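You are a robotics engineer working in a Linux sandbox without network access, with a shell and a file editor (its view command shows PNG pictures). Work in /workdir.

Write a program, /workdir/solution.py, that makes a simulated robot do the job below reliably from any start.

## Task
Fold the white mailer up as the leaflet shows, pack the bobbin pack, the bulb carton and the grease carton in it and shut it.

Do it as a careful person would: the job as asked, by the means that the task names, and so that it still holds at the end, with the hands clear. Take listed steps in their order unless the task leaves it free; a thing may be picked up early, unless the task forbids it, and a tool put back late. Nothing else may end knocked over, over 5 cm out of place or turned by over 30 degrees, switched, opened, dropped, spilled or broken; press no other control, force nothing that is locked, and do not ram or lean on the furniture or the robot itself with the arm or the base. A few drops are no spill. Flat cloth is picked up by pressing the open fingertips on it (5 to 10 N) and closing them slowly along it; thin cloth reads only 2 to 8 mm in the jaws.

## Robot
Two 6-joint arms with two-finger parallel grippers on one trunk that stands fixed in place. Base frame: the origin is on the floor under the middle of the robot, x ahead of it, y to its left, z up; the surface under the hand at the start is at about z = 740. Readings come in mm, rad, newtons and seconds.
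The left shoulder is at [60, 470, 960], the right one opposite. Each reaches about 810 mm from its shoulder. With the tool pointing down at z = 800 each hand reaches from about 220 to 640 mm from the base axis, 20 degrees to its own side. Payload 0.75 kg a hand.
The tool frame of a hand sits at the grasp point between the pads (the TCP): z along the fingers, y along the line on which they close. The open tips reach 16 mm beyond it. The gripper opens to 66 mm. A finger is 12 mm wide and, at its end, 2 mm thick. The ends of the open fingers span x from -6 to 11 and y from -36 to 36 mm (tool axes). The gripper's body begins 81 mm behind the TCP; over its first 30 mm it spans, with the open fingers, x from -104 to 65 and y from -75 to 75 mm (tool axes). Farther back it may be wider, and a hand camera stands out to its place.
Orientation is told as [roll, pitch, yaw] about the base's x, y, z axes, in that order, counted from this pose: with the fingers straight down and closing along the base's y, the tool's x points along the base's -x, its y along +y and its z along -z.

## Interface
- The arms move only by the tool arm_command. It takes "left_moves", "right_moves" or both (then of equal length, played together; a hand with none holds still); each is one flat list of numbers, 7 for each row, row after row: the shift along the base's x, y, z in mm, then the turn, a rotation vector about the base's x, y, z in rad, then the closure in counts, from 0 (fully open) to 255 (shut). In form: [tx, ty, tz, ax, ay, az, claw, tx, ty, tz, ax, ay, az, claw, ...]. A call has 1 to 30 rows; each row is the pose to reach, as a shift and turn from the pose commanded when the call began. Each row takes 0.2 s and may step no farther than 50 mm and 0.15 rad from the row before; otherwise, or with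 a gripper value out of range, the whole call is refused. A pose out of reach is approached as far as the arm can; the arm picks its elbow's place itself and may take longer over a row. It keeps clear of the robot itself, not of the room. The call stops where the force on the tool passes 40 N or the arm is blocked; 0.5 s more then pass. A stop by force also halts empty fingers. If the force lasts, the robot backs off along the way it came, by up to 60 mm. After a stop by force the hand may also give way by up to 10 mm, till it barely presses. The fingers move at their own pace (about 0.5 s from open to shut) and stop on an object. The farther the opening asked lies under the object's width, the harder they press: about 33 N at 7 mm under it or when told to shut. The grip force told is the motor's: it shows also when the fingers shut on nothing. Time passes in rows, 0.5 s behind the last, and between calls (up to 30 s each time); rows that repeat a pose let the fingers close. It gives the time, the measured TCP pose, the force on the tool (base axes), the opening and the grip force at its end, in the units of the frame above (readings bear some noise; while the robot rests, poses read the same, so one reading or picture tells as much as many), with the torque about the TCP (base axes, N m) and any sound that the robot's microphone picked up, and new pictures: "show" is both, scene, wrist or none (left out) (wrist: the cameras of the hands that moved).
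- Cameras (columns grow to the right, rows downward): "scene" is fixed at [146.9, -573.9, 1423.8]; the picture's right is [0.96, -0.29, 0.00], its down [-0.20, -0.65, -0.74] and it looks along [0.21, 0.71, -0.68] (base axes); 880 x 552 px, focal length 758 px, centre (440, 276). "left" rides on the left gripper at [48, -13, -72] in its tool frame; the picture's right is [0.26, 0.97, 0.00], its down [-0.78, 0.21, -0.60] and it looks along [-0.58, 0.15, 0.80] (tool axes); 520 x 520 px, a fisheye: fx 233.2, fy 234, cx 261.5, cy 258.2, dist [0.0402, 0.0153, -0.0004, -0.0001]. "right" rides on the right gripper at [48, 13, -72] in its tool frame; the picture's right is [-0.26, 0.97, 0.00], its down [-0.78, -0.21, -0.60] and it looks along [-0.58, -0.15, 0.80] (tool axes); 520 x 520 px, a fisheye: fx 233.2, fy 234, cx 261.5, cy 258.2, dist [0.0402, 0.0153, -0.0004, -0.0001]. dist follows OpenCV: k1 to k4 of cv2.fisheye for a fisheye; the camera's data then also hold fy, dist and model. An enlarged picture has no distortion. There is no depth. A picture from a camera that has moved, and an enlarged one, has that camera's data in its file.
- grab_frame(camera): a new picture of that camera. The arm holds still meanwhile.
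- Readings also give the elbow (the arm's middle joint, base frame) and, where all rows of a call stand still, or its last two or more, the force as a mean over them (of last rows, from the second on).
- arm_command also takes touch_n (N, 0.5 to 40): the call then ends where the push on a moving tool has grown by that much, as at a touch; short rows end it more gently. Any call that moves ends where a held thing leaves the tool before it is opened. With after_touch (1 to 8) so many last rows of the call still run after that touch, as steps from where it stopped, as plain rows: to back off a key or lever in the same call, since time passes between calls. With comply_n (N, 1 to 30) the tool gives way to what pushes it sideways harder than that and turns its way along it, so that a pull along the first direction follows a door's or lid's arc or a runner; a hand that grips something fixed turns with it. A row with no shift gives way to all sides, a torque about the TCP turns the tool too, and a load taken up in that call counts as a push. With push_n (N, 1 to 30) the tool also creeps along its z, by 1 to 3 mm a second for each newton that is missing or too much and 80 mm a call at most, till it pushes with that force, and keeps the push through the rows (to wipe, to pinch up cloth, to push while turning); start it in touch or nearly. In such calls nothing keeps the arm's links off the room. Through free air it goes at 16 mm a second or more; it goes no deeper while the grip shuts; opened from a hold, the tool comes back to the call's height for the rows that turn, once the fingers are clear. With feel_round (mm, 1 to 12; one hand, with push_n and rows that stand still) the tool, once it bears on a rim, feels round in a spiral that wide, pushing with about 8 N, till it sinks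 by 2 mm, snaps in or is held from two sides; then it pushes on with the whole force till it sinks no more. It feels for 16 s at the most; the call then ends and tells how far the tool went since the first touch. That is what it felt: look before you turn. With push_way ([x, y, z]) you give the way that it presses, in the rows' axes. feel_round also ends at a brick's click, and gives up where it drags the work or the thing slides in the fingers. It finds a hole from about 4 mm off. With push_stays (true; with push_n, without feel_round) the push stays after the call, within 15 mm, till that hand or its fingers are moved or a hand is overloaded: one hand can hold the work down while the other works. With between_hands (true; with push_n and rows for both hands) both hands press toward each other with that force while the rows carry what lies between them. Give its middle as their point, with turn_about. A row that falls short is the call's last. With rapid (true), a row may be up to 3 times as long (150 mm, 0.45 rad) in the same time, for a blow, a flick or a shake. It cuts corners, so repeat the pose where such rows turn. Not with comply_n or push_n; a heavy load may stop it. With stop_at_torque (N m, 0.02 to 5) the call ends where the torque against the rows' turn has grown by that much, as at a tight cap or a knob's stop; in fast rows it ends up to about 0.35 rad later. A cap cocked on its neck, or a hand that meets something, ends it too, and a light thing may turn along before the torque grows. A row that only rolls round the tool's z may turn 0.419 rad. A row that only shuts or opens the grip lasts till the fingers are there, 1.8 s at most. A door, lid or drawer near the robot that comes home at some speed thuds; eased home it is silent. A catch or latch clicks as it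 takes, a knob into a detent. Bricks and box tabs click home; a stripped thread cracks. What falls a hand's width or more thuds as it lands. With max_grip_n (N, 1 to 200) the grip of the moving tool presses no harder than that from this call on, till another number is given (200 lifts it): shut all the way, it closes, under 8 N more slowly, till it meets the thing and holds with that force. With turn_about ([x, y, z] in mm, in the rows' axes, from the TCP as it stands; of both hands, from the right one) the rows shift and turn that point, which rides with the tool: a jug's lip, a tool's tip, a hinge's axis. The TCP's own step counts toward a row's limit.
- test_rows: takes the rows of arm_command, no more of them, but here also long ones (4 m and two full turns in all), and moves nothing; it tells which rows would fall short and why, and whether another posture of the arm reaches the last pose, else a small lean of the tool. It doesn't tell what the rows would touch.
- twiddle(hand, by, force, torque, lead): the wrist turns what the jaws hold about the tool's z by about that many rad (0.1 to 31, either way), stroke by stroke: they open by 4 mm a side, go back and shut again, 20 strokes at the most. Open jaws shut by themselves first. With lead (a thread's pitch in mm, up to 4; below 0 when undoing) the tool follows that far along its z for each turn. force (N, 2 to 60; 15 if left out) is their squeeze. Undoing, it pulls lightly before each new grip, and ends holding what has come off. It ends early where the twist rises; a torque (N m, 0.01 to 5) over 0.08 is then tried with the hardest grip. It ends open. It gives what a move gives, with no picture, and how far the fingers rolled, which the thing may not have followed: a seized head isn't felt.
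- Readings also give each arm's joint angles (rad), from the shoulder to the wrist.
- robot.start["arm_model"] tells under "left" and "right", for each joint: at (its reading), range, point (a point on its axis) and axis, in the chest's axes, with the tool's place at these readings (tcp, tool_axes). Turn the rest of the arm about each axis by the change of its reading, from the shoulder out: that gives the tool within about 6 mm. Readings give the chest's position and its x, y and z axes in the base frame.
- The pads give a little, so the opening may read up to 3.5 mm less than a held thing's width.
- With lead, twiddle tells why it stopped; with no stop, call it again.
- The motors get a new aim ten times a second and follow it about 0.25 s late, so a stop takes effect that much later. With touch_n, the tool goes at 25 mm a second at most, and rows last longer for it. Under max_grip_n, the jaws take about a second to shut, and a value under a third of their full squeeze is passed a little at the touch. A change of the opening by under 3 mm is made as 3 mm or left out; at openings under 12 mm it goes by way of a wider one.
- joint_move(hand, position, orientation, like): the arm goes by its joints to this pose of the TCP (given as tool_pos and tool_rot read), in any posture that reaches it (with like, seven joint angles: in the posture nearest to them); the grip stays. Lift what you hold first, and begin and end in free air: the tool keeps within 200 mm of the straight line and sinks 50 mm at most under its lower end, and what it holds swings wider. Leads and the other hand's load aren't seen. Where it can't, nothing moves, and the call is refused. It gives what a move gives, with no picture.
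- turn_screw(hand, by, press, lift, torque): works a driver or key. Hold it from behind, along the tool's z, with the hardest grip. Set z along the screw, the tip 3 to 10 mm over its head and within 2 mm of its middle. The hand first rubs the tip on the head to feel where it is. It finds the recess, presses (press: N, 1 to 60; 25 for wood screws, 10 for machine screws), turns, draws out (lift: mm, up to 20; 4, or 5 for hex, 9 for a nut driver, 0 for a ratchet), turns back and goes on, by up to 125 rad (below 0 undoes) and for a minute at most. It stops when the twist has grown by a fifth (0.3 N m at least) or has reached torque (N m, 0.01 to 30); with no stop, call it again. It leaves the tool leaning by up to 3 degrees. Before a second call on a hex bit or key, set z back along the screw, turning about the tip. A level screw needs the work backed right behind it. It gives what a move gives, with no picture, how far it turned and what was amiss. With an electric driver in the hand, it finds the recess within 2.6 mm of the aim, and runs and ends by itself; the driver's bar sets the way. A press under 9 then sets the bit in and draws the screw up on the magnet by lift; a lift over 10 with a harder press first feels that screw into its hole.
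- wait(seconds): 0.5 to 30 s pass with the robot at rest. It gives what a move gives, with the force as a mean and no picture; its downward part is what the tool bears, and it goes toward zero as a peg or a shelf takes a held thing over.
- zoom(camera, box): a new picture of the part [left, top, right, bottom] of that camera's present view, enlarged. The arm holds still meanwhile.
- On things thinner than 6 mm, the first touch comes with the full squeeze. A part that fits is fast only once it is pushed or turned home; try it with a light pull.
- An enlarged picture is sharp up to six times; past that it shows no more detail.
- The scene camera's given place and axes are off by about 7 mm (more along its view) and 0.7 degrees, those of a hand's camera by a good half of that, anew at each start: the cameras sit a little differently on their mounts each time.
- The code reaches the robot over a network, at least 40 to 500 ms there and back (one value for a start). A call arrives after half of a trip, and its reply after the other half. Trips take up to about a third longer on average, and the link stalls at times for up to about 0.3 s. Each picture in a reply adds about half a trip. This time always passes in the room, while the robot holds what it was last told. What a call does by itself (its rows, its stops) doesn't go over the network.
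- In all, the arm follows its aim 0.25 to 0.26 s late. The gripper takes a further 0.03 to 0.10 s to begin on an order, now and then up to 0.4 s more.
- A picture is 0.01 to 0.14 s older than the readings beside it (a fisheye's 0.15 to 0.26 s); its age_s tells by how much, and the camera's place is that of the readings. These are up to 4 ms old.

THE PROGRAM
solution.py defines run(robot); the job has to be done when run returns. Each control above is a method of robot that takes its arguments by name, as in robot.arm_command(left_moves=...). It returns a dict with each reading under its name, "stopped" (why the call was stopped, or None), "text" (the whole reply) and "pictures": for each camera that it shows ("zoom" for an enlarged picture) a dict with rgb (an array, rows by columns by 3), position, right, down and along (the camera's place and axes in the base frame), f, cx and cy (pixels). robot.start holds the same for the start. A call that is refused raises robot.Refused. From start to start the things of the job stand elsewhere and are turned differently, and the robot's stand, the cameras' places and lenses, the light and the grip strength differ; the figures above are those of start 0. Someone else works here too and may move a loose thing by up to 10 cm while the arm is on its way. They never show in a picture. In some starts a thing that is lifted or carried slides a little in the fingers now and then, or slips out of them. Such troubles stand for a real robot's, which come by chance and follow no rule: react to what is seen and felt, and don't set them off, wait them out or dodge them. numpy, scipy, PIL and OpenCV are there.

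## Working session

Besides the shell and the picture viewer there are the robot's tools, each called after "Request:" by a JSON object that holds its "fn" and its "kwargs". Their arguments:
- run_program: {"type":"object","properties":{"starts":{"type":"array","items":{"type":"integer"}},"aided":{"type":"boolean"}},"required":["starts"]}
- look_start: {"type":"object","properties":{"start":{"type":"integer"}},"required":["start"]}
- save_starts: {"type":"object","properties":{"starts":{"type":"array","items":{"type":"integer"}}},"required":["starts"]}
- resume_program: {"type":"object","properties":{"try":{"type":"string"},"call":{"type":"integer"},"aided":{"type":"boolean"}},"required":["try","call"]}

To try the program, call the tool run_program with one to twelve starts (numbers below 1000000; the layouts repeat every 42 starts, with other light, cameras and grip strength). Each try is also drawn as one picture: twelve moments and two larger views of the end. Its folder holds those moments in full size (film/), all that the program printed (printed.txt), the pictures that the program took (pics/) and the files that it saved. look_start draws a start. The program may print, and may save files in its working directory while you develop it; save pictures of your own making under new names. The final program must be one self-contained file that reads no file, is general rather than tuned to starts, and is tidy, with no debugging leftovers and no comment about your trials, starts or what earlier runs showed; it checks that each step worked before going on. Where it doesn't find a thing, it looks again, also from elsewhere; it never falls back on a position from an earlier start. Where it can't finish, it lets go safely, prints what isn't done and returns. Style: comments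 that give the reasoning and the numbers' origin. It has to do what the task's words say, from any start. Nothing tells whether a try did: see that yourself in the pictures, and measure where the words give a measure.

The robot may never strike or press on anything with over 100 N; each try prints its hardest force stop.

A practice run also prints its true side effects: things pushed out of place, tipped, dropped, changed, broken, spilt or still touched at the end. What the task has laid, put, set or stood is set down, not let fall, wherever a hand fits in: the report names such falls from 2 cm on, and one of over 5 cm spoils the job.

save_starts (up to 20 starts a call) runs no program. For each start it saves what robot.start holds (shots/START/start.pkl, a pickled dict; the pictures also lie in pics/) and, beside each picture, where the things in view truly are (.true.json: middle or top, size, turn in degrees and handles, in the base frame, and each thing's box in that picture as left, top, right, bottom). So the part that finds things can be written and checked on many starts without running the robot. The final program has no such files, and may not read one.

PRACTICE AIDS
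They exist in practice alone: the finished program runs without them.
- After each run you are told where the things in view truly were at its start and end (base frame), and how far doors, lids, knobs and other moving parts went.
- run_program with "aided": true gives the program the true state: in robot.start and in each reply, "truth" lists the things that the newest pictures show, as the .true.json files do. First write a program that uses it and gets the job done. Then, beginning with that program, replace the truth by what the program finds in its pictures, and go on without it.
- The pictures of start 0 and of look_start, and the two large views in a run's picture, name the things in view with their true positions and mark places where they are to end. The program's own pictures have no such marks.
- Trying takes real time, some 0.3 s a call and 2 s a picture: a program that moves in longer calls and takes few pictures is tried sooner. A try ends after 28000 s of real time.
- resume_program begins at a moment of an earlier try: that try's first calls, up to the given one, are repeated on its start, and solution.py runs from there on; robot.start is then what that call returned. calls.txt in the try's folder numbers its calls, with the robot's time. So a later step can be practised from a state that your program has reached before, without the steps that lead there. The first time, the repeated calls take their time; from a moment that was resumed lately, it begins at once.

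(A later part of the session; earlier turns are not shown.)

```bash
cd /workdir && cat src/p3_vision.py src/p4_room.py
```

```text
# ---------------------------------------------------------------- seeing

class View:
    """A fisheye picture, balanced so that white card reads 1, with the arms blanked out."""

    def __init__(self, picture, arm, arms):
        self.picture, self.arm, self.q = picture, arm, arm.q.copy()
        rgb = cv2.GaussianBlur(picture["rgb"].astype(np.float32), (0, 0), 0.7)
        self.rgb = rgb / np.median(rgb[rgb[..., 2] >= np.percentile(rgb[..., 2], 97)], axis=0)
        red, green, blue = np.moveaxis(self.rgb, 2, 0)
        # Shading hides the card's edges in brightness, but not in colour: table and cut edges are tan.
        self.tan = red - blue
        self.hue = self.tan / (red + blue + 0.02)      # card 0 to 0.05, table 0.13 to 0.2
        self.open = np.zeros(red.shape, np.uint8)
        cv2.circle(self.open, (260, 260), 258, 1, -1)
        place, axes = self.camera()
        for other in arms:
            pieces = hand_pieces(*other.pose(), other.width)
            if other is arm:
                pieces = pieces[:-len(BLOCKS)]
            else:
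                pieces += [BALL + point for point in other.links(other.q)]
            for piece in pieces:
                piece = piece[(piece - place) @ axes[:, 2] > 5]
                if len(piece):
                    cv2.fillConvexPoly(self.open, cv2.convexHull(self.project(piece).astype(np.int32)), 0)
        self.open = cv2.erode(self.open, np.ones((7, 7), np.uint8), borderValue=0)
        white = (self.hue < 0.07) & (green > 0.35)
        self.kind = (white * 1.0 - (self.hue > 0.1)).astype(np.float32) * self.open    # card 1, table -1

    def camera(self):
        return self.arm.camera(self.q)

    def project(self, points, camera=None):
        place, axes = self.camera() if camera is None else camera
        p, local = self.picture, (points - place) @ axes
        radius = np.hypot(local[..., 0], local[..., 1]) + 1e-9
        angle = np.arctan2(radius, local[..., 2])
        scale = angle * np.polyval([*p["dist"][::-1], 1], angle ** 2) / radius
        return np.stack([p["cx"] + p["f"] * scale * local[..., 0], p["cy"] + p["fy"] * scale * local[..., 1]], -1)

    def on_plane(self, pixel, height):
        """The point at that height which a pixel shows."""
        p, (place, axes) = self.picture, self.camera()
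        flat = (pixel - (p["cx"], p["cy"])) / (p["f"], p["fy"])
        angle = radius = np.linalg.norm(flat) + 1e-9
        for _ in range(6):
            angle = radius / np.polyval([*p["dist"][::-1], 1], angle ** 2)
        ray = axes @ (*flat * np.sin(angle) / radius, np.cos(angle))
        return place + ray * (height - place[2]) / min(ray[2], -0.01)


def sample(image, pixels):
    """Values at a 2-D array of pixel places; nothing beyond the border."""
    return cv2.remap(image, pixels.astype(np.float32), None, cv2.INTER_LINEAR)


def dot(a, b):
    return (a * b).sum(-1)


def seen_edges(view, camera, mailer, everywhere=False):
    """The edges that should show as white against tan.

    Gives their numbers, their places, the way across them toward the tan side, and which of them are silhouettes.
    """
    rots, shifts = mailer.frames()
    own = rots[EDGE_PANEL]
    points = np.einsum("nij,nj->ni", own, EDGE_POINT) + shifts[EDGE_PANEL]
    out, face = np.einsum("nij,nj->ni", own, EDGE_OUT), own[:, :, 2]
    ray = camera[0] - points
    far = np.linalg.norm(ray, axis=1)
    ray /= far[:, None]
    face = face * np.sign(dot(face, ray))[:, None]
    facing = dot(out, ray)
    across = np.cross(ray, np.cross(face, out))
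    across *= (np.sign(dot(across, out - face * (facing > 0)[:, None])) / np.linalg.norm(across, axis=1))[:, None]
    points = points + face * np.where(EDGE_CUT | (facing < 0), CARD / 2, -CARD / 2)[:, None]

    def crossed(targets, until):
        eye = np.einsum("kj,kji->ki", camera[0] - shifts, rots)[:, None]
        rays = np.einsum("nj,kji->kni", targets - camera[0], rots)
        t = (CARD / 2 - eye[..., 2]) / (rays[..., 2] + 1e-9)
        number = np.arange(len(NAMES))[:, None]
        on = panel_at(eye[..., :2] + t[..., None] * rays[..., :2]) == number
        return (on & (t > 0) & (t < until) & (number != EDGE_PANEL)).any(0)

    alone = ~crossed(points + 3.5 * across, np.inf)
    flutes = EDGE_CUT & (CARD * facing * view.picture["f"] / far > 1.2) & ~crossed(points + 2 * across, 1)
    shown = (alone | flutes) & ~crossed(points - 2 * across, 1) & ((dot(face, ray) > 0.15) | (facing > 0))
    shown &= everywhere or sample(view.open, view.project(points, camera)[None])[0] > 0
    return np.flatnonzero(shown), points[shown], across[shown], alone[shown]


def find_edges(view, camera, points, across, reach):
    """Seek the step from white to tan within `reach` pixels: where found, how far off in mm, and pixels per mm."""
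    if not len(points):
        return np.zeros(0, bool), np.zeros(0), np.zeros(0)
    pixels = view.project(points, camera)
    way = view.project(points + across, camera) - pixels
    scale = np.linalg.norm(way, axis=1)
    steps = np.arange(-reach - 3, reach + 3.01, 0.5)
    lines = pixels[:, None] + steps[None, :, None] * (way / scale[:, None])[:, None]
    tan, white = sample(view.tan, lines), sample(view.kind, lines) > 0.3
    rise = np.zeros_like(tan)
    rise[:, 2:-2] = tan[:, 4:] - tan[:, :-4]
    peak = np.zeros_like(white)
    peak[:, 6:-6] = white[:, 1:-11] & (rise[:, 6:-6] >= np.maximum(rise[:, 5:-7], rise[:, 7:-5]))
    peak &= rise > 0.025
    best = (np.minimum(rise, 0.06) * peak * np.exp(-(steps / reach) ** 2)).argmax(1).clip(1, len(steps) - 2)
    rows = np.arange(len(best))
    a, b, c = rise[rows, best - 1], rise[rows, best], rise[rows, best + 1]
    shift = steps[best] + 0.5 * np.clip(0.5 * (a - c) / np.minimum(a - 2 * b + c, -1e-6), -1, 1)
    return peak[rows, best], shift / scale, scale


Fit = namedtuple("Fit", "mailer hits tries doubt matches")


def fit_mailer(views, guess, loose=(), wobble=0.3, reaches=(14, 10, 7, 5, 3, 2, 2)):
    """Lay the model's edges on the pictures' by moving it, bending its creases and letting the cameras give a little.

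    `loose` tells by how many degrees creases may be off (2 if unnamed), `wobble` the same of the cameras.
    The result counts, by panel, the edge points found and sought; `doubt` is the spread left in each figure.
    """
    spread = np.r_[30, 30, 15, [dict(loose).get(name, 2) for name in HINGES],
                   np.tile([4 * wobble] * 3 + [wobble] * 3, len(views))]
    state, degree = np.zeros(len(spread)), np.radians(1)
    for reach in reaches:
        mailer = guess.nudged(state)
        rots, shifts = mailer.frames()
        creases = np.array([rot @ (*PANELS[n][1], CARD / 2) + s for n, rot, s in zip(NAMES, rots, shifts)][1:])
        axes = np.array([rot @ np.cross(PANELS[n][2], Z) for n, rot in zip(HINGES, rots[1:])])
        rows, misses, matches, hits, tries = [], [], [], np.zeros(len(NAMES)), np.zeros(len(NAMES))
        for k, view in enumerate(views):
            first = 3 + len(HINGES) + 6 * k
            place, frame = view.camera()
            camera = place + state[first:first + 3], turn(state[first + 3:first + 6] * degree) @ frame
            numbers, points, across, _ = seen_edges(view, camera, mailer)
            found, shift, scale = find_edges(view, camera, points, across, reach)
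            row = np.zeros((len(points), len(spread)))
            row[:, :2], row[:, 2] = across[:, :2], np.cross(points - mailer.origin, across)[:, 2] * degree
            row[:, 3:3 + len(HINGES)] = (dot(np.cross(points[:, None] - creases, across[:, None]), axes)
                                         * degree * CARRIES[EDGE_PANEL[numbers]])
            row[:, first:first + 6] = -np.c_[across, np.cross(points - camera[0], across) * degree]
            rows.append((row * scale[:, None])[found])
            misses.append((shift * scale)[found])
            good = found & (np.abs(shift * scale) < 1.2)
            np.add.at(tries, EDGE_PANEL[numbers], 1)
            np.add.at(hits, EDGE_PANEL[numbers[good]], 1)
            pixels, beyond = (view.project((points + across * (shift + d)[:, None])[good], camera) for d in (0, 1))
            matches.append((view, mailer.local(points[good]), pixels, (beyond - pixels) / scale[good, None]))
        rows, misses, step = np.vstack(rows), np.concatenate(misses), np.zeros(len(spread))
        for _ in range(5):
            # Neighbouring points err together, so a point counts as good to 1.5 pixels at best.
            weights = 1 / (1 + ((misses - rows @ step) / (reach / 3)) ** 2) ** 2 / max(1.5, reach / 2) ** 2
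            normal = rows.T @ (rows * weights[:, None]) + np.diag(spread ** -2.0)
            step = np.linalg.solve(normal, rows.T @ (weights * misses) - state / spread ** 2)
        state += step
    mailer = guess.nudged(state)
    doubt = np.sqrt(np.diag(np.linalg.inv(normal)))
    return Fit(mailer, hits, tries, dict(zip(["x", "y", "yaw"] + HINGES, doubt)), matches)


def merit(fit):
    return fit.hits.sum() - 0.4 * fit.tries.sum()


def likely_sites(views, guess, shift, twist, count=4):
    """The sites, within `shift` mm and `twist` degrees of the guess, where the mailer's silhouette fits best."""
    steps = np.arange(-shift, shift + 1, 12)
    grid = np.stack(np.meshgrid(steps, steps, 0), -1).reshape(-1, 1, 3)
    yaws = np.arange(-twist, twist + 1, 6)
    scores = np.zeros((len(yaws), len(grid)))
    for view in views:
        camera, kind = view.camera(), cv2.GaussianBlur(view.kind, (0, 0), 2.5)
        for k, yaw in enumerate(yaws):
            _, points, across, alone = seen_edges(view, camera, guess.at(guess.site + (0, 0, yaw)), everywhere=True)
            points, across = points[alone][::4], 9 * across[alone][::4]
            inner, outer = (sample(kind, view.project(grid + points + way, camera)) for way in (-across, across))
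            scores[k] += np.minimum(inner, -outer).clip(-0.3, 1).sum(1)
    sites = []
    for k in np.argsort(-scores.ravel())[:300]:
        site = guess.site + (*grid[k % len(grid), 0, :2], yaws[k // len(grid)])
        if all(np.abs(site - other).max() > 13 for other in sites):
            sites.append(site)
    return sites[:count]


def locate(views, guess, shift, twist, **options):
    """The best fit among the guess and the likely sites around it."""
    sites = [guess.site] + likely_sites(views, guess, shift, twist)
    return max((fit_mailer(views, guess.at(site), **options) for site in sites), key=merit)


def calibrate(arms, sittings):
    """Fit both arms' joint offsets and camera mounts to pictures of the flat blank.

    Each sitting is a mailer and the matches of the pictures taken while it lay still; the mailers are corrected too.
    The spreads are those that the robot's description gives for the readings and the cameras.
    """
    spread = np.tile(np.r_[np.radians([2, 1.5, 1.5, 4, 4, 4]), 3, 3, 7, np.radians([0.4] * 3)], 2)

    def misses(v):
        out = [v[:24] / spread]
        for site, (_, matches) in zip(v[24:].reshape(-1, 3), sittings):
            mailer = Mailer(*site)
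            for view, points, pixels, across in matches:
                own = v[12 * HANDS.index(view.arm.name):][:12]
                seen = view.project(mailer.world(points), view.arm.camera(view.q, own[:6], own[6:]))
                out.append(dot(seen - pixels, across) * 0.3)
        return np.concatenate(out)

    first = np.concatenate([np.r_[arms[n].offsets, arms[n].mount] for n in HANDS] + [m.site for m, _ in sittings])
    fit = least_squares(misses, first, x_scale=np.r_[spread, np.tile([3, 3, 1], len(sittings))], ftol=1e-4)
    for k, name in enumerate(HANDS):
        arms[name].offsets, arms[name].mount = fit.x[12 * k:][:6], fit.x[12 * k + 6:][:6]
    return Mailer(*fit.x[-3:]), np.sqrt(np.mean(fit.fun[24:] ** 2)) / 0.3


# ---------------------------------------------------------------- the table and the cartons

CELL = 4
GROUND = np.stack(np.meshgrid(np.arange(120, 900, CELL), np.arange(-480, 620, CELL), TABLE, indexing="ij"), -1)[:, :, 0]
SLAB = (181, 838)                # the robot's own plate reaches this far forward and this high
BOARD = (35, 330)                # the leaflet leans back by so many degrees and is so tall


class Table:
    """The table's front and right edges and the foot of the leaflet, from views of the whole top."""

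    def __init__(self, views, mailer):
        covered = cv2.dilate((panel_at(mailer.local(GROUND)[..., :2]) >= 0).astype(np.uint8), np.ones((7, 7)))
        charts = []
        for view in views:
            pixels = view.project(GROUND)
            red, green, blue = np.moveaxis(sample(view.rgb, pixels) + 0.01, 2, 0)
            seen = (sample(view.open, pixels) > 0) & (covered == 0)
            charts.append(np.where(seen, np.log(red * red / (green * blue)), np.nan))
        # The top's redness is above 0.4; floor and walls lie at least 0.12 lower, white paper 0.3 lower.
        charts, xs, ys = np.array(charts), GROUND[:, 0, 0], GROUND[0, :, 1]
        self.right = self.edge(charts[:, (xs > mailer.site[0] - 50) & (xs < 700)].swapaxes(1, 2), ys, mailer.site[1])
        self.front = self.edge(charts[:, :, (ys > self.right + 15) & (ys < 350)], xs, mailer.site[0])
        self.find_leaflet(charts)

    @staticmethod
    def edge(charts, places, start):
        """Going down the charts' rows from `start`: the first that is table on one side only."""
        inner, outer = charts[:, 4:], charts[:, :-4]
        asked = (inner > 0.3) & np.isfinite(outer)
        share = ((inner - outer > 0.06) & asked).sum((0, 2)) / np.maximum(asked.sum((0, 2)), 40)
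        rows = np.flatnonzero((share > 0.6) & (places[2:-2] < start))
        return places[2:-2][rows[rows > rows[-1] - 5]].mean() if len(rows) else places[0]

    def find_leaflet(self, charts):
        """Its foot is the longest straight border with table before it and paper behind it."""
        near, far = charts[:, :-4], charts[:, 4:]
        border = GROUND[2:-2][((near > 0.3) & (near < 1) & (far < 0.4 * near) & (far > -0.15)).any(0)]
        border = border[border[:, 1] > self.right]
        votes = []
        for yaw in range(-45, 46):
            counts = np.convolve(np.histogram(border @ about(Z, yaw)[:, 0], np.arange(0, 1200, 4))[0], np.ones(3), "same")
            votes.append((counts.max(), yaw, 4 * counts.argmax() + 2))
        count, yaw, far = max(votes)
        self.board = np.zeros((0, 3))
        self.foot = None
        if count > 100:                  # three cells deep and over 130 mm long
            back, along, _ = about(Z, yaw).T
            ends = np.percentile(border[np.abs(border @ back - far) < 6] @ along, (1, 99)) + (-8, 8)
            self.foot = back, along, far, ends
            self.board = np.array([back * (far + up * sin(BOARD[0])) + along * s + Z * (TABLE + up * cos(BOARD[0]))
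                                   for s in np.arange(*ends, 10) for up in range(0, BOARD[1], 10)])

    def before_leaflet(self, points):
        """How far points on the table are from the leaflet and the stand behind it."""
        if self.foot is None:
            return np.full(points.shape[:-1], 1000.0)
        back, along, far, ends = self.foot
        return np.maximum(far - points @ back, np.maximum(ends[0] - points @ along, points @ along - ends[1]))

    def margin(self, points):
        """How far points on the table are from its edges and from the leaflet."""
        return np.minimum(self.before_leaflet(points),
                          np.minimum(points[..., 0] - max(self.front, SLAB[0]), points[..., 1] - self.right))


# name: (width, length, height), and the test for its print in a balanced picture
CARTONS = {
    "bobbin pack": ((48, 70, 17), lambda r, g, b: (b > 1.25 * r) & (b > 1.08 * g)),
    "grease carton": ((28, 80, 20), lambda r, g, b: (g > 1.12 * r) & (g > 1.02 * b)),
    "bulb carton": ((26, 62, 26), lambda r, g, b: r * r > 2.8 * g * b),
}
CUBE = np.array([(x, y, z) for x in (-0.5, 0.5) for y in (-0.5, 0.5) for z in (0, 1)])
COMPASS = np.array([(cos(a), sin(a)) for a in range(0, 360, 60)])
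Spot = namedtuple("Spot", "view camera middle scale corner score shown")


class Carton(namedtuple("Carton", "name x y yaw size floor", defaults=[TABLE])):
    """A carton as it lies; `size` is its extent across (the way of `yaw`), along and up."""

    def world(self, points):
        return points * self.size @ about(Z, self.yaw).T + (self.x, self.y, self.floor)

    def cloud(self):
        steps = [np.linspace(0, 1, 2 + int(length / 7)) for length in self.size]
        return self.world(np.stack(np.meshgrid(*steps), -1).reshape(-1, 3) - (0.5, 0.5, 0))


def printed(view, name):
    return CARTONS[name][1](*np.moveaxis(view.rgb, 2, 0)) & (view.rgb.max(2) > 0.12) & (view.open > 0)


def spot_carton(view, name, floor):
    """A carton's rough place in one view, and a cut-out that tells how much each pixel speaks for it."""
    size, own = CARTONS[name][0], printed(view, name)
    count, labels, stats, middles = cv2.connectedComponentsWithStats(cv2.dilate(own.astype(np.uint8), np.ones((7, 7))))
    areas = np.bincount(labels[own], minlength=count)
    for k in np.argsort(-areas)[:3]:
        middle = view.on_plane(middles[k], floor + size[2] / 2)
        scale = view.picture["f"] / np.linalg.norm(middle - view.camera()[0])      # pixels per mm
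        if 150 < middle[0] < 850 and areas[k] > max(25, 0.12 * size[0] * size[1] * scale ** 2):
            break
    else:
        return None
    low, high = (np.clip(middles[k] + way * 85 * scale, 0, 520).astype(int) for way in (-1, 1))
    cut = np.s_[low[1]:high[1], low[0]:high[0]]
    rgb, shown = view.rgb[cut] + 0.01, view.open[cut] > 0
    tint = np.log(rgb[..., ::2] / rgb[..., 1:2])
    tan = shown & (view.kind[cut] < 0) & ~own[cut]
    score = np.where((view.hue[cut] < 0.07) & (rgb[..., 1] > 0.55), 0.6, 0)          # the label
    if tan.any():
        score[np.linalg.norm(tint - np.median(tint[tan], axis=0), axis=2) < 0.12] = -1      # the table, lit or shaded
    cv2.fillConvexPoly(score, cv2.convexHull(np.argwhere((own & (labels == k))[cut])[:, ::-1].astype(np.int32)), 0.6)
    for other in CARTONS:
        score[printed(view, other)[cut]] = 1 if other == name else -1
    score = cv2.morphologyEx(score, cv2.MORPH_CLOSE, np.ones((5, 5)))                # print blurs into tan at its rims
    return Spot(view, view.camera(), middle, scale, low, (score * shown).astype(np.float32), shown)


def fit_carton(views, name, floor=TABLE):
    """Lay a carton's outline over its pixels in each view. Gives it, and how well it fits (1 at best), or None."""
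    spots = [spot for spot in (spot_carton(view, name, floor) for view in views) if spot]
    if not spots:
        return None
    middle = max(spots, key=lambda spot: (spot.score == 1).sum()).middle
    spots = [spot for spot in spots if np.linalg.norm(spot.middle - middle) < 50]

    def covered(place, lying):
        """The score and the area inside the outline, in square mm."""
        corners, total = Carton(name, *place, lying, floor).world(CUBE), np.zeros(2)
        for spot in spots:
            inside = np.zeros(spot.score.shape, np.uint8)
            hull = cv2.convexHull(((spot.view.project(corners, spot.camera) - spot.corner) * 16).astype(np.int32))
            cv2.fillConvexPoly(inside, hull, 255, cv2.LINE_AA, 4)
            total += vec(np.vdot(inside, spot.score), inside.sum()) / 255 / spot.scale ** 2
        return total

    fits = []
    # A carton that has fallen may lie on its side; its broad face is the likelier.
    for odds, order in ((1, (0, 1, 2)), (0.88, (2, 1, 0))):
        lying = vec(*CARTONS[name][0])[list(order)]
        place = max(((middle[0] + dx, middle[1] + dy, yaw) for dx, dy in [(0, 0), *(7 * COMPASS)]
                     for yaw in range(0, 180, 15)), key=lambda place: covered(place, lying)[0])
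        simplex = place + np.vstack([np.zeros(3), np.diag([4, 4, 8])])
        fit = minimize(lambda place: -covered(place, lying)[0], place, method="Nelder-Mead",
                       options={"initial_simplex": simplex, "xatol": 0.3, "fatol": 3})
        fits.append((-odds * fit.fun, Carton(name, *fit.x, lying, floor), -fit.fun / covered(fit.x, lying)[1]))
    return max(fits, key=lambda fit: fit[0])[1:]
```

```bash
cd /workdir && cat src/p5_cell.py
```

```text
# ---------------------------------------------------------------- getting about and looking

def hand_of(side):
    return HANDS[side == RIGHT]


def side_of(hand):
    return RIGHT if hand == "right" else LEFT


class Cell:
    """The robot with all that it knows of the room, and moves that keep clear of it."""

    def __init__(self, robot):
        self.robot, self.rig = robot, Rig(robot)
        self.arms = self.rig.arms
        self.box = self.table = None
        self.cartons, self.sittings = {}, []

    def gauge(self, hand, without=(), load=None):
        """A function of joint angles and gap: the room that is left round that arm, in mm.

        The need grows from nothing at the fingertips to 14 mm at the hand's body. `load` is a held thing, in tool axes.
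        """
        arm, other = self.arms[hand], self.arms[hand_of(-side_of(hand))]
        things = {**self.cartons, "mailer": self.box}
        clouds = [thing.cloud() for name, thing in things.items() if thing and name not in without]
        tree = cKDTree(np.vstack([vec(0, 0, 0), *clouds, *([self.table.board] if self.table else [])]))
        partner = cKDTree(np.vstack(hand_pieces(*other.pose(), other.width) + [BALL + p for p in other.links(other.q)]))

        def room(q, gap):
            tip, rot = arm.pose(q)
            own = np.vstack(hand_pieces(0, np.eye(3), gap) + ([] if load is None else [load]))
            points = np.vstack([own @ rot.T + tip, arm.links(q)[12:]])
            need = np.r_[np.clip(-0.13 * own[:, 2] - 1, 0, 14), [55] * 8]
            slab = points[:, ::2] - SLAB
            free = np.minimum.reduce([tree.query(points, distance_upper_bound=90)[0], points[:, 2] - TABLE + 4,
                                      partner.query(points, distance_upper_bound=110)[0] - 12,
                                      np.linalg.norm(slab.clip(0), axis=1) + slab.max(1).clip(None, 0)])
            return (free - need).min()
        return room

    def ease(self, hand, goals, room):
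        """The least room along some goals; nearness to a stretched arm, a straight wrist or a joint's end counts too."""
        arm, least = self.arms[hand], np.inf
        for goal in goals:
            try:
                q = arm.angles(goal.tip, goal.rot)
            except Unfinished:
                return -np.inf
            joints = min(q[4] - 0.25, (q - arm.limits[:, 0]).min(), (arm.limits[:, 1] - q).min())
            least = min(least, (REACH + 10 - arm.span(q)) / 2, 60 * joints, room(q, goal.gap))
        return least

    def here(self, hand):
        arm = self.arms[hand]
        return Goal(*arm.pose(arm.aim), arm.gap)

    def travel(self, hand, goal, without=(), load=None, pace=28):
        """Take a hand through free air to a goal, by the shortest of some detours that leaves room."""
        arm, room, aside = self.arms[hand], self.gauge(hand, without, load), -side_of(hand) * Y
        ends = [(arm.aim, self.here(hand)), (arm.angles(goal.tip, goal.rot), goal)]
        tight = [room(q, end.gap) for q, end in ends]

        def spare(a, b):
            """Room beyond the 8 mm wanted on the way, or beyond what the ends themselves have."""
            rows, straight = arm.cut(*a, *b, 12)
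            return min(room(q, gap) + 1 - min(8, *(t + 60 * np.abs(q - end[0]).sum() for t, end in zip(tight, ends)))
                       for q, gap, _ in arm.leg(*a, *b, int(rows) + 1, straight))

        def exits(q, end):
            back, found = -end.rot[:, 2], [(0, (q, end))]
            for way in (40 * Z, 100 * Z, 200 * Z, 80 * back, 80 * back + 120 * Z, 120 * aside + 60 * Z,
                        100 * aside - 80 * X + 120 * Z, 150 * aside - 60 * X + 240 * Z):
                moved = end._replace(tip=end.tip + way)
                if self.ease(hand, [moved], room) > 0:
                    found.append((np.linalg.norm(way), (arm.angles(moved.tip, moved.rot), moved)))
            return found

        best, known = (spare(*ends), []), {}
        if best[0] < 0:
            outs, ins = exits(*ends[0]), exits(*ends[1])
            for _, i, k in sorted((a[0] + b[0], i, k) for i, a in enumerate(outs) for k, b in enumerate(ins))[1:]:
                out, into = outs[i][1], ins[k][1]
                for key, leg in (((0, i), (ends[0], out)), ((1, k), (into, ends[1]))):
                    if key not in known:
                        known[key] = spare(*leg)
                least = min(known[0, i], known[1, k])
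                if least > best[0]:
                    best = max(best, (min(least, spare(out, into)), [out[1], into[1]]), key=lambda way: way[0])
                if best[0] >= 0:
                    break
        if best[0] < -9:
            raise Unfinished(f"the {hand} hand has no free way to {np.round(goal.tip)}")
        if not self.rig.move(**{hand: best[1] + [goal]}, pace=pace):
            if load is None:
                raise Unfinished(f"the {hand} hand was stopped on its way: {self.rig.reply['stopped']}")

    def withdraw(self, hand, height=190):
        """Out of the other hand's way, on its own side."""
        side = side_of(hand)
        self.travel(hand, Goal(vec(330, 60 - side * 320, TABLE + height), leaning(-90 * side, 12, 180), 66))

    # Goals below are tuples (tip, axes, gap[, push]) in the mailer's own frame.

    def fly(self, hand, goal, **options):
        self.travel(hand, self.box.goal(*goal), **options)

    def go(self, hand, *goals, **options):
        return self.rig.move(**{hand: [self.box.goal(*goal) for goal in goals]}, **options)

    def settle(self, hand, goal):
        self.rig.settle(**{hand: self.box.goal(*goal)})

    def at(self, hand):
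        return self.box.local(self.arms[hand].pose()[0])

    def axes(self, hand):
        return self.box.rot.T @ self.arms[hand].pose()[1]

    def choose(self, hand, paths, without=(), enough=4):
        """The first of some paths that leaves enough room, else the roomiest."""
        room = self.gauge(hand, without)
        return max(paths, key=lambda path: min(enough, self.ease(hand, [self.box.goal(*g) for g in path], room)))

    def sweep(self, paths, chunk=3, pace=6, most=14):
        """Follow paths against a load, in short pieces; what a soft arm falls short by is added to the next piece."""
        bias = {hand: np.zeros(3) for hand in paths}
        for first in range(0, max(map(len, paths.values())), chunk):
            pieces = {hand: path[first:first + chunk] for hand, path in paths.items()}
            self.rig.move(**{hand: [self.box.goal(g[0] + bias[hand], *g[1:]) for g in piece]
                             for hand, piece in pieces.items()}, pace=pace, touching=True)
            for hand, piece in pieces.items():
                bias[hand] += 0.7 * (piece[-1][0] - self.at(hand))
                bias[hand] *= min(1, most / np.linalg.norm(bias[hand]))

    def lookout(self, y=(260, -100), leans=(0, 32)):
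        """Views of the whole table from high up, first down at its front edge, then ahead at the leaflet."""
        views = []
        for lean in leans:
            for hand, across in zip(HANDS, y):
                self.travel(hand, Goal(vec(300, across, 1050), leaning(180, lean, 180), 0))
            views += [self.rig.look(hand) for hand in HANDS]
        return views

    def viewpoints(self, hand, count):
        """Poses that show the blank with the joints set as differently as can be."""
        arm, room, options = self.arms[hand], self.gauge(hand), []
        target = self.box.world((0, 50, 0))
        if hand == "right":
            target[1] = min(target[1], 130)
        for azimuth, lean in [(0, 0)] + [(a, lean) for lean in (22, 42) for a in range(0, 360, 30)]:
            for camera in range(0, 360, 45):
                rot = leaning(azimuth, lean, camera)
                sight = rot @ unit((-0.3, 0, 1))         # between the camera's axis and the fingers
                for height in (180, 250) if sight[2] < -0.6 else ():
                    goal = Goal(target + sight * height / sight[2] - rot @ (arm.lens[0] - TIP), rot, 66)
                    if goal.tip[2] > TABLE + 70 and self.ease(hand, [goal], lambda q, gap: room(q, gap) - 30) > 8:
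                        options.append((arm.angles(goal.tip, rot), goal))
                        break
        options = [(q, goal) for q, goal in options if abs(q[3]) < 2.2]
        if not options:
            return []
        spread = np.array([q for q, _ in options]) * (3, 3, 3, 1, 2, 0.7)
        picks = [np.linalg.norm(spread - spread.mean(0), axis=1).argmin()]
        while len(picks) < min(count, len(spread)):
            picks.append(np.linalg.norm(spread[:, None] - spread[picks], axis=2).min(1).argmax())
        return [options[k][1] for k in sorted(picks, key=lambda k: spread[k, 5])]

    def sit(self, view, wobble):
        """Add a picture of the flat blank to those that the arms are calibrated by."""
        fit = locate([view], self.box, 36, 6, loose=FLAT, wobble=wobble)
        good = fit.hits.sum() > max(50, 0.6 * fit.tries.sum())
        if good:
            self.sittings[-1][1].extend(fit.matches)
        return good

    def portray(self, count):
        """Picture the flat blank from all sides with both hands, and calibrate the arms anew."""
        for hand in HANDS:
            self.withdraw(hand_of(-side_of(hand)))
            for goal in self.viewpoints(hand, count):
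                self.travel(hand, goal)
                self.sit(self.rig.look(hand), 2)
        self.box, self.blur = calibrate(self.arms, self.sittings)

    def survey(self):
        """Find the blank, calibrate the arms on it, and map the table and the cartons."""
        for across in ((260, -100), (130, -220), (380, 20)):
            views = self.lookout(across)
            fit = max((locate([view], Mailer(380, 190, -90), 180, 180, loose=FLAT, wobble=3) for view in views[:3]), key=merit)
            if merit(fit) > 50:
                break
        else:
            raise Unfinished("the flat mailer is not in sight")
        self.box = Mailer(*fit.mailer.site)
        self.sittings.append((self.box, []))
        for view in views:
            self.sit(view, 3)
        self.box, _ = calibrate(self.arms, self.sittings)
        self.table = Table(views, self.box)
        self.portray(7)
        self.table = Table(views, self.box)
        self.find_cartons(CARTONS, views)

    def find_cartons(self, names, views=()):
        """Find cartons on the table, in the given views or else in new ones from several places."""
        missing = list(names)
        for across in (None, (230, -120), (100, -240), (380, 20)):
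            views = self.lookout(across) if across else views
            for name in list(missing):
                found = fit_carton(views, name)
                if found and found[1] > 0.4:
                    self.cartons[name] = found[0]
                    missing.remove(name)
            if not missing:
                return
        raise Unfinished(f"the {missing[0]} is not in sight")
```

```bash
cd /workdir && cat src/p6_hands.py
```

```text
# ---------------------------------------------------------------- handling the mailer and the cartons

def posed(row, side=RIGHT):
    """A goal from (x, y, z, azimuth, lean, camera, gap), which are given for the mailer's right side."""
    x, y, z, azimuth, lean, camera, gap = row
    if side == LEFT:
        x, azimuth, camera = -x, 180 - azimuth, 180 - camera
    return vec(x, y, z), leaning(azimuth, lean, camera), gap


def backed(goal, distance):
    """The goal drawn back along its fingers."""
    return goal[0] - distance * goal[1][:, 2], goal[1], goal[2]


def raised(goal, height):
    return goal[0] + height * Z, goal[1], goal[2]


def across(rot, toward):
    """The fingers' closing line, signed to point toward a side."""
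    return rot[:, 1] * np.sign(rot[:, 1] @ toward)


def spoke(angle):
    """The way a wall on the back crease points when it is folded so far."""
    return vec(0, cos(angle), sin(angle))


def handle(side, gap=0, push=0, roll=0, up=0):
    """The pinch on the front wall by the hand of `side`; `roll` tips the mailer about that side's bottom edge."""
    tip, rot, _ = posed((32, -57, 39, -2, 35, 180, 0), side)
    edge, tipped = vec(side * 83, 0, 0), about(Y, side * roll)
    return edge + tipped @ (tip - edge) + up * Z, tipped @ rot, gap, -push * Z


PACKING_LEAN = 17
GRIP = 20


class Hands(Cell):
    """Ways to watch, hold and move the mailer and the cartons."""

    def see(self, *hands, loose=()):
        views = [self.rig.look(hand) for hand in hands]
        self.box = fit_mailer(views, self.box, loose).mailer

    def expect(self, folds):
        self.box = self.box.bent(folds)

    def hold(self, hand, spot, rot, force, favour=None):
        """Press the card down with both open fingertips; the torque tells how the two share the load."""
        spot, arm = vec(*spot, CARD - 1), self.arms[hand]
        self.fly(hand, (spot + 12 * Z, rot, 66))
        self.go(hand, (spot, rot, 66), (spot, rot, 66, -force * Z), pace=4, touching=True, max_grip_n=200)
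        axis = unit(np.cross(rot[:, 1], Z))
        sense = 0 if favour is None else np.sign(np.cross(favour, Z) @ axis)
        tilt, step, last = 0, 0.8, 0
        for _ in range(8):
            torque = vec(*self.rig.reply[hand + "_torque"]) @ self.box.rot @ axis
            share = torque / max(arm.force[2], 5) / 0.033
            step /= 2 if share * last < 0 else 1
            if abs(share) < 0.45 or (step < 0.5 and share * sense > 0) or step < 0.15:
                break
            last, tilt = share, tilt + step * np.sign(share)
            self.go(hand, (spot, about(axis, tilt) @ rot, 66, -force * Z), touching=True)
        return about(axis, tilt) @ rot

    def unhold(self, hand, height=30):
        tip, rot = self.arms[hand].pose()
        self.rig.move(**{hand: [Goal(tip + up * Z, rot, self.arms[hand].gap) for up in (8, height)]}, pace=8)

    def route(self, site):
        """Sites on the way to a site, each drawn back as far as it takes to miss the leaflet."""
        sites = np.linspace(self.box.site, site, 3 + int(np.abs((site - self.box.site) / (25, 25, 8)).max()))
        wanted = min(12, self.table.before_leaflet(self.low_outline(self.box)).min())
        for between in sites[1:-1]:
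            while self.table.before_leaflet(self.low_outline(self.box.at(between))).min() < wanted:
                between[0] -= 3
        return sites

    @staticmethod
    def low_outline(mailer):
        points = mailer.outline()
        return points[points[:, 2] < TABLE + 30]

    def drag(self, hand, spot, rots, site, force=20):
        """Slide the mailer under two fingertips, which grip card (0.65) better than card grips the table (0.4)."""
        arm, room = self.arms[hand], self.gauge(hand, ["mailer"])
        for _ in range(4):
            if np.abs((self.box.site - site) / (7, 10, 4)).max() < 1:
                return
            rot = max(rots, key=lambda rot: min(15, self.ease_along(hand, (vec(*spot, 20), rot, 66), site, room)))
            self.fly(hand, (vec(*spot, 55), rot, 66))
            self.see(hand)
            rot = self.hold(hand, spot, rot, force)
            goal = (self.at(hand) * (1, 1, 0) + (CARD - 1) * Z, rot, 66, -force * Z)
            path = [self.box.at(between).goal(*goal) for between in self.route(site)]
            pulls = [0.4 * force * (b.tip - a.tip) / max(np.linalg.norm(b.tip - a.tip), 5) for a, b in zip(path, path[1:])]
            path = [step._replace(push=step.push + pull) for step, pull in zip(path, pulls[:1] + pulls)]
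            self.rig.move(**{hand: path}, pace=8, touching=True)
            last = path[-1]
            for _ in range(4):
                miss = (path[-1].tip - arm.pose()[0]) * (1, 1, 0)
                if np.linalg.norm(miss) < 3:
                    break
                last = last._replace(tip=last.tip + 0.8 * miss)
                self.rig.move(**{hand: last}, pace=8, touching=True)
            self.box = self.box.at(site)
            self.go(hand, (self.at(hand) * (1, 1, 0) + (CARD - 1) * Z, *goal[1:]), touching=True)
            self.unhold(hand, 50)
            self.see(hand)
        if np.abs((self.box.site - site) / (7, 10, 4)).max() > 2:
            raise Unfinished("the mailer does not slide to where the hands can work on it")

    def ease_along(self, hand, goal, site, room):
        """The room for a hand that rides on the mailer to a site; none if its wrist would have to unwind."""
        goals = [self.box.at(between).goal(*goal) for between in self.route(site)]
        least = self.ease(hand, goals, room)
        if least > -np.inf and np.abs(np.diff([self.arms[hand].angles(*g[:2]) for g in goals], axis=0)).max() > 1:
            return -np.inf
        return least

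    def grab(self, side):
        """Pinch the front wall."""
        hand = hand_of(side)
        self.fly(hand, backed(handle(side, 30), 45))
        self.see(hand)
        self.go(hand, backed(handle(side, 30), 45), handle(side, 30), pace=10, max_grip_n=200)
        self.settle(hand, handle(side, 30))
        self.go(hand, *[handle(side)] * 3, touching=True)
        if not 1 < self.arms[hand].width < 6:
            raise Unfinished("the front wall is not between the fingers")

    def carry(self, side, site, up=4):
        """Move the pinched mailer to a site, just off the table."""
        hand = hand_of(side)
        self.go(hand, handle(side, up=up), pace=8, touching=True)
        self.box = self.box.at(site)
        self.go(hand, handle(side, up=up), pace=10, touching=True)

    def let_go(self, side):
        hand = hand_of(side)
        self.go(hand, handle(side), touching=True)
        self.go(hand, handle(side, 30), handle(side, 30), backed(handle(side, 30), 45), pace=12)

    # A grasp is (lean, end, camera): the hand leans along the carton toward one end, its camera up (1) or down (-1).

    @staticmethod
    def grasp_goal(carton, grasp, gap=0, up=0):
        lean, end, camera = grasp
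        way = carton.yaw + 90 * end
        height = carton.floor + max(7, carton.size[2] / 2 - 1) + up
        return Goal(vec(carton.x, carton.y, height), leaning(way, lean, way + 90 + 90 * camera), gap)

    def grasp_ease(self, hand, carton, grasp, room):
        return self.ease(hand, [self.grasp_goal(carton, grasp, carton.size[0] + 14, up) for up in (0, 25, 70)], room)

    def pick(self, hand, name, grasp):
        """Take a carton up. False if it has moved or did not come along; its place is then looked up anew."""
        carton, arm = self.cartons[name], self.arms[hand]
        self.travel(hand, self.grasp_goal(carton, grasp, 66, 60))
        found = fit_carton([self.rig.look(hand)], name, carton.floor)
        if not found or found[1] < 0.45:
            self.find_cartons([name])
            return False
        twist = (found[0].yaw - carton.yaw + 90) % 180 - 90
        moved = np.hypot(found[0].x - carton.x, found[0].y - carton.y) > 15 or abs(twist) > 15
        turned_over = any(found[0].size != carton.size)
        self.cartons[name] = carton = found[0]._replace(yaw=carton.yaw + twist)
        if moved or turned_over:
            return False
        room = self.gauge(hand, [name])
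        gap = max((min(66, carton.size[0] + extra) for extra in (26, 20, 14, 10)),
                  key=lambda gap: min(4, self.ease(hand, [self.grasp_goal(carton, grasp, gap)], room)))
        above, down = (self.grasp_goal(carton, grasp, gap, up) for up in (carton.size[2] / 2 + 10, 0))
        self.rig.move(**{hand: above}, max_grip_n=GRIP)
        self.rig.settle(within=1.5, **{hand: above})
        self.rig.move(**{hand: down}, pace=8)
        self.rig.move(**{hand: [down._replace(gap=0)] * 5})
        if self.holds(hand, carton):
            self.rig.move(**{hand: self.grasp_goal(carton, grasp, 0, 12)}, pace=6)
        if self.holds(hand, carton):
            return True
        self.rig.move(**{hand: [self.here(hand)._replace(gap=gap)] * 2 + [self.grasp_goal(carton, grasp, gap, 60)]})
        return False

    def holds(self, hand, carton):
        return abs(self.arms[hand].width - carton.size[0] + 1) < 4

    def put(self, hand, name, grasp, approach, goal):
        """Bring the held carton over the goal and set it down there. False if it was lost on the way."""
        carton, arm = self.cartons[name], self.arms[hand]
        held = self.grasp_goal(carton, grasp)
        self.travel(hand, approach, without=[name], load=(carton.cloud() - held.tip) @ held.rot, pace=18)
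        way = unit(approach.tip - goal.tip)
        near = goal._replace(tip=goal.tip + 18 * way)
        if self.holds(hand, carton):
            self.rig.move(**{hand: near}, pace=10)
        if self.holds(hand, carton):
            self.rig.settle(within=1.5, **{hand: near})
            self.rig.move(**{hand: goal}, pace=6)
        arrived = self.holds(hand, carton)
        gap = carton.size[0] + 6
        self.rig.move(**{hand: [self.here(hand)._replace(gap=gap)] * 3 + [approach._replace(gap=gap)]}, pace=12)
        return arrived

    def shift(self, name, free):
        """Move a carton to a place on the table that `free` allows, as near to the hand's shoulder as may be."""
        carton = self.cartons[name]
        places = np.array([(x, y, yaw) for x in range(230, 700, 15) for y in range(-340, 340, 15) for yaw in range(0, 360, 15)], float)
        turns = Rotation.from_euler("z", places[:, 2:], degrees=True).as_matrix()
        rim = np.array([(x, y, 0) for x in (-0.5, 0.5) for y in (-0.5, 0, 0.5)]) * carton.size
        rims = np.einsum("nij,kj->nki", turns, rim) + (places * (1, 1, 0) + TABLE * Z)[:, None]
        others = cKDTree(np.vstack([vec(0, 0, 0), *(c.cloud() for n, c in self.cartons.items() if n != name)]))
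        spare = np.minimum.reduce([self.table.margin(rims) - 8, free(rims), others.query(rims)[0] - 24]).min(1)
        places, turns, spare = places[spare > 0], turns[spare > 0], spare[spare > 0]
        options = []
        for hand in HANDS:
            room, shoulder = self.gauge(hand, [name]), self.arms[hand].points[1]
            for grasp in [(lean, end, camera) for end in (1, -1)
                          for lean, camera in ((PACKING_LEAN, 1), (PACKING_LEAN, -1), (32, -1), (45, -1))]:
                ease = self.grasp_ease(hand, carton, grasp, room)
                if ease < -5:
                    continue
                span, later = (np.linalg.norm(places * (1, 1, 0) + (TABLE + 10 + 216 * cos(lean)) * Z - shoulder
                                              + grasp[1] * 216 * sin(lean) * turns[:, :, 1], axis=1)
                               for lean in (grasp[0], PACKING_LEAN))
                worth = 2 * np.minimum(spare, 15) - 0.3 * (later - 560).clip(0, 100) - 0.02 * later - 0.1 * grasp[0]
                worth += 6 * min(ease, 3) + (4 if hand == "right" else 0) - 1000 * (span > REACH)
                options += [(worth[k], hand, grasp, room, carton._replace(x=places[k, 0], y=places[k, 1], yaw=places[k, 2],
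                                                                          floor=TABLE))
                            for k in np.argsort(-worth)[:60] if span[k] < REACH]
        for _, hand, grasp, room, there in sorted(options, key=lambda option: -option[0]):
            if self.grasp_ease(hand, there, grasp, room) > 2:
                break
        else:
            return False
        if self.pick(hand, name, grasp):
            if self.put(hand, name, grasp, self.grasp_goal(there, grasp, 0, 40), self.grasp_goal(there, grasp, 0, 0.5)):
                self.cartons[name] = there
            else:
                self.find_cartons([name])
        return True
```

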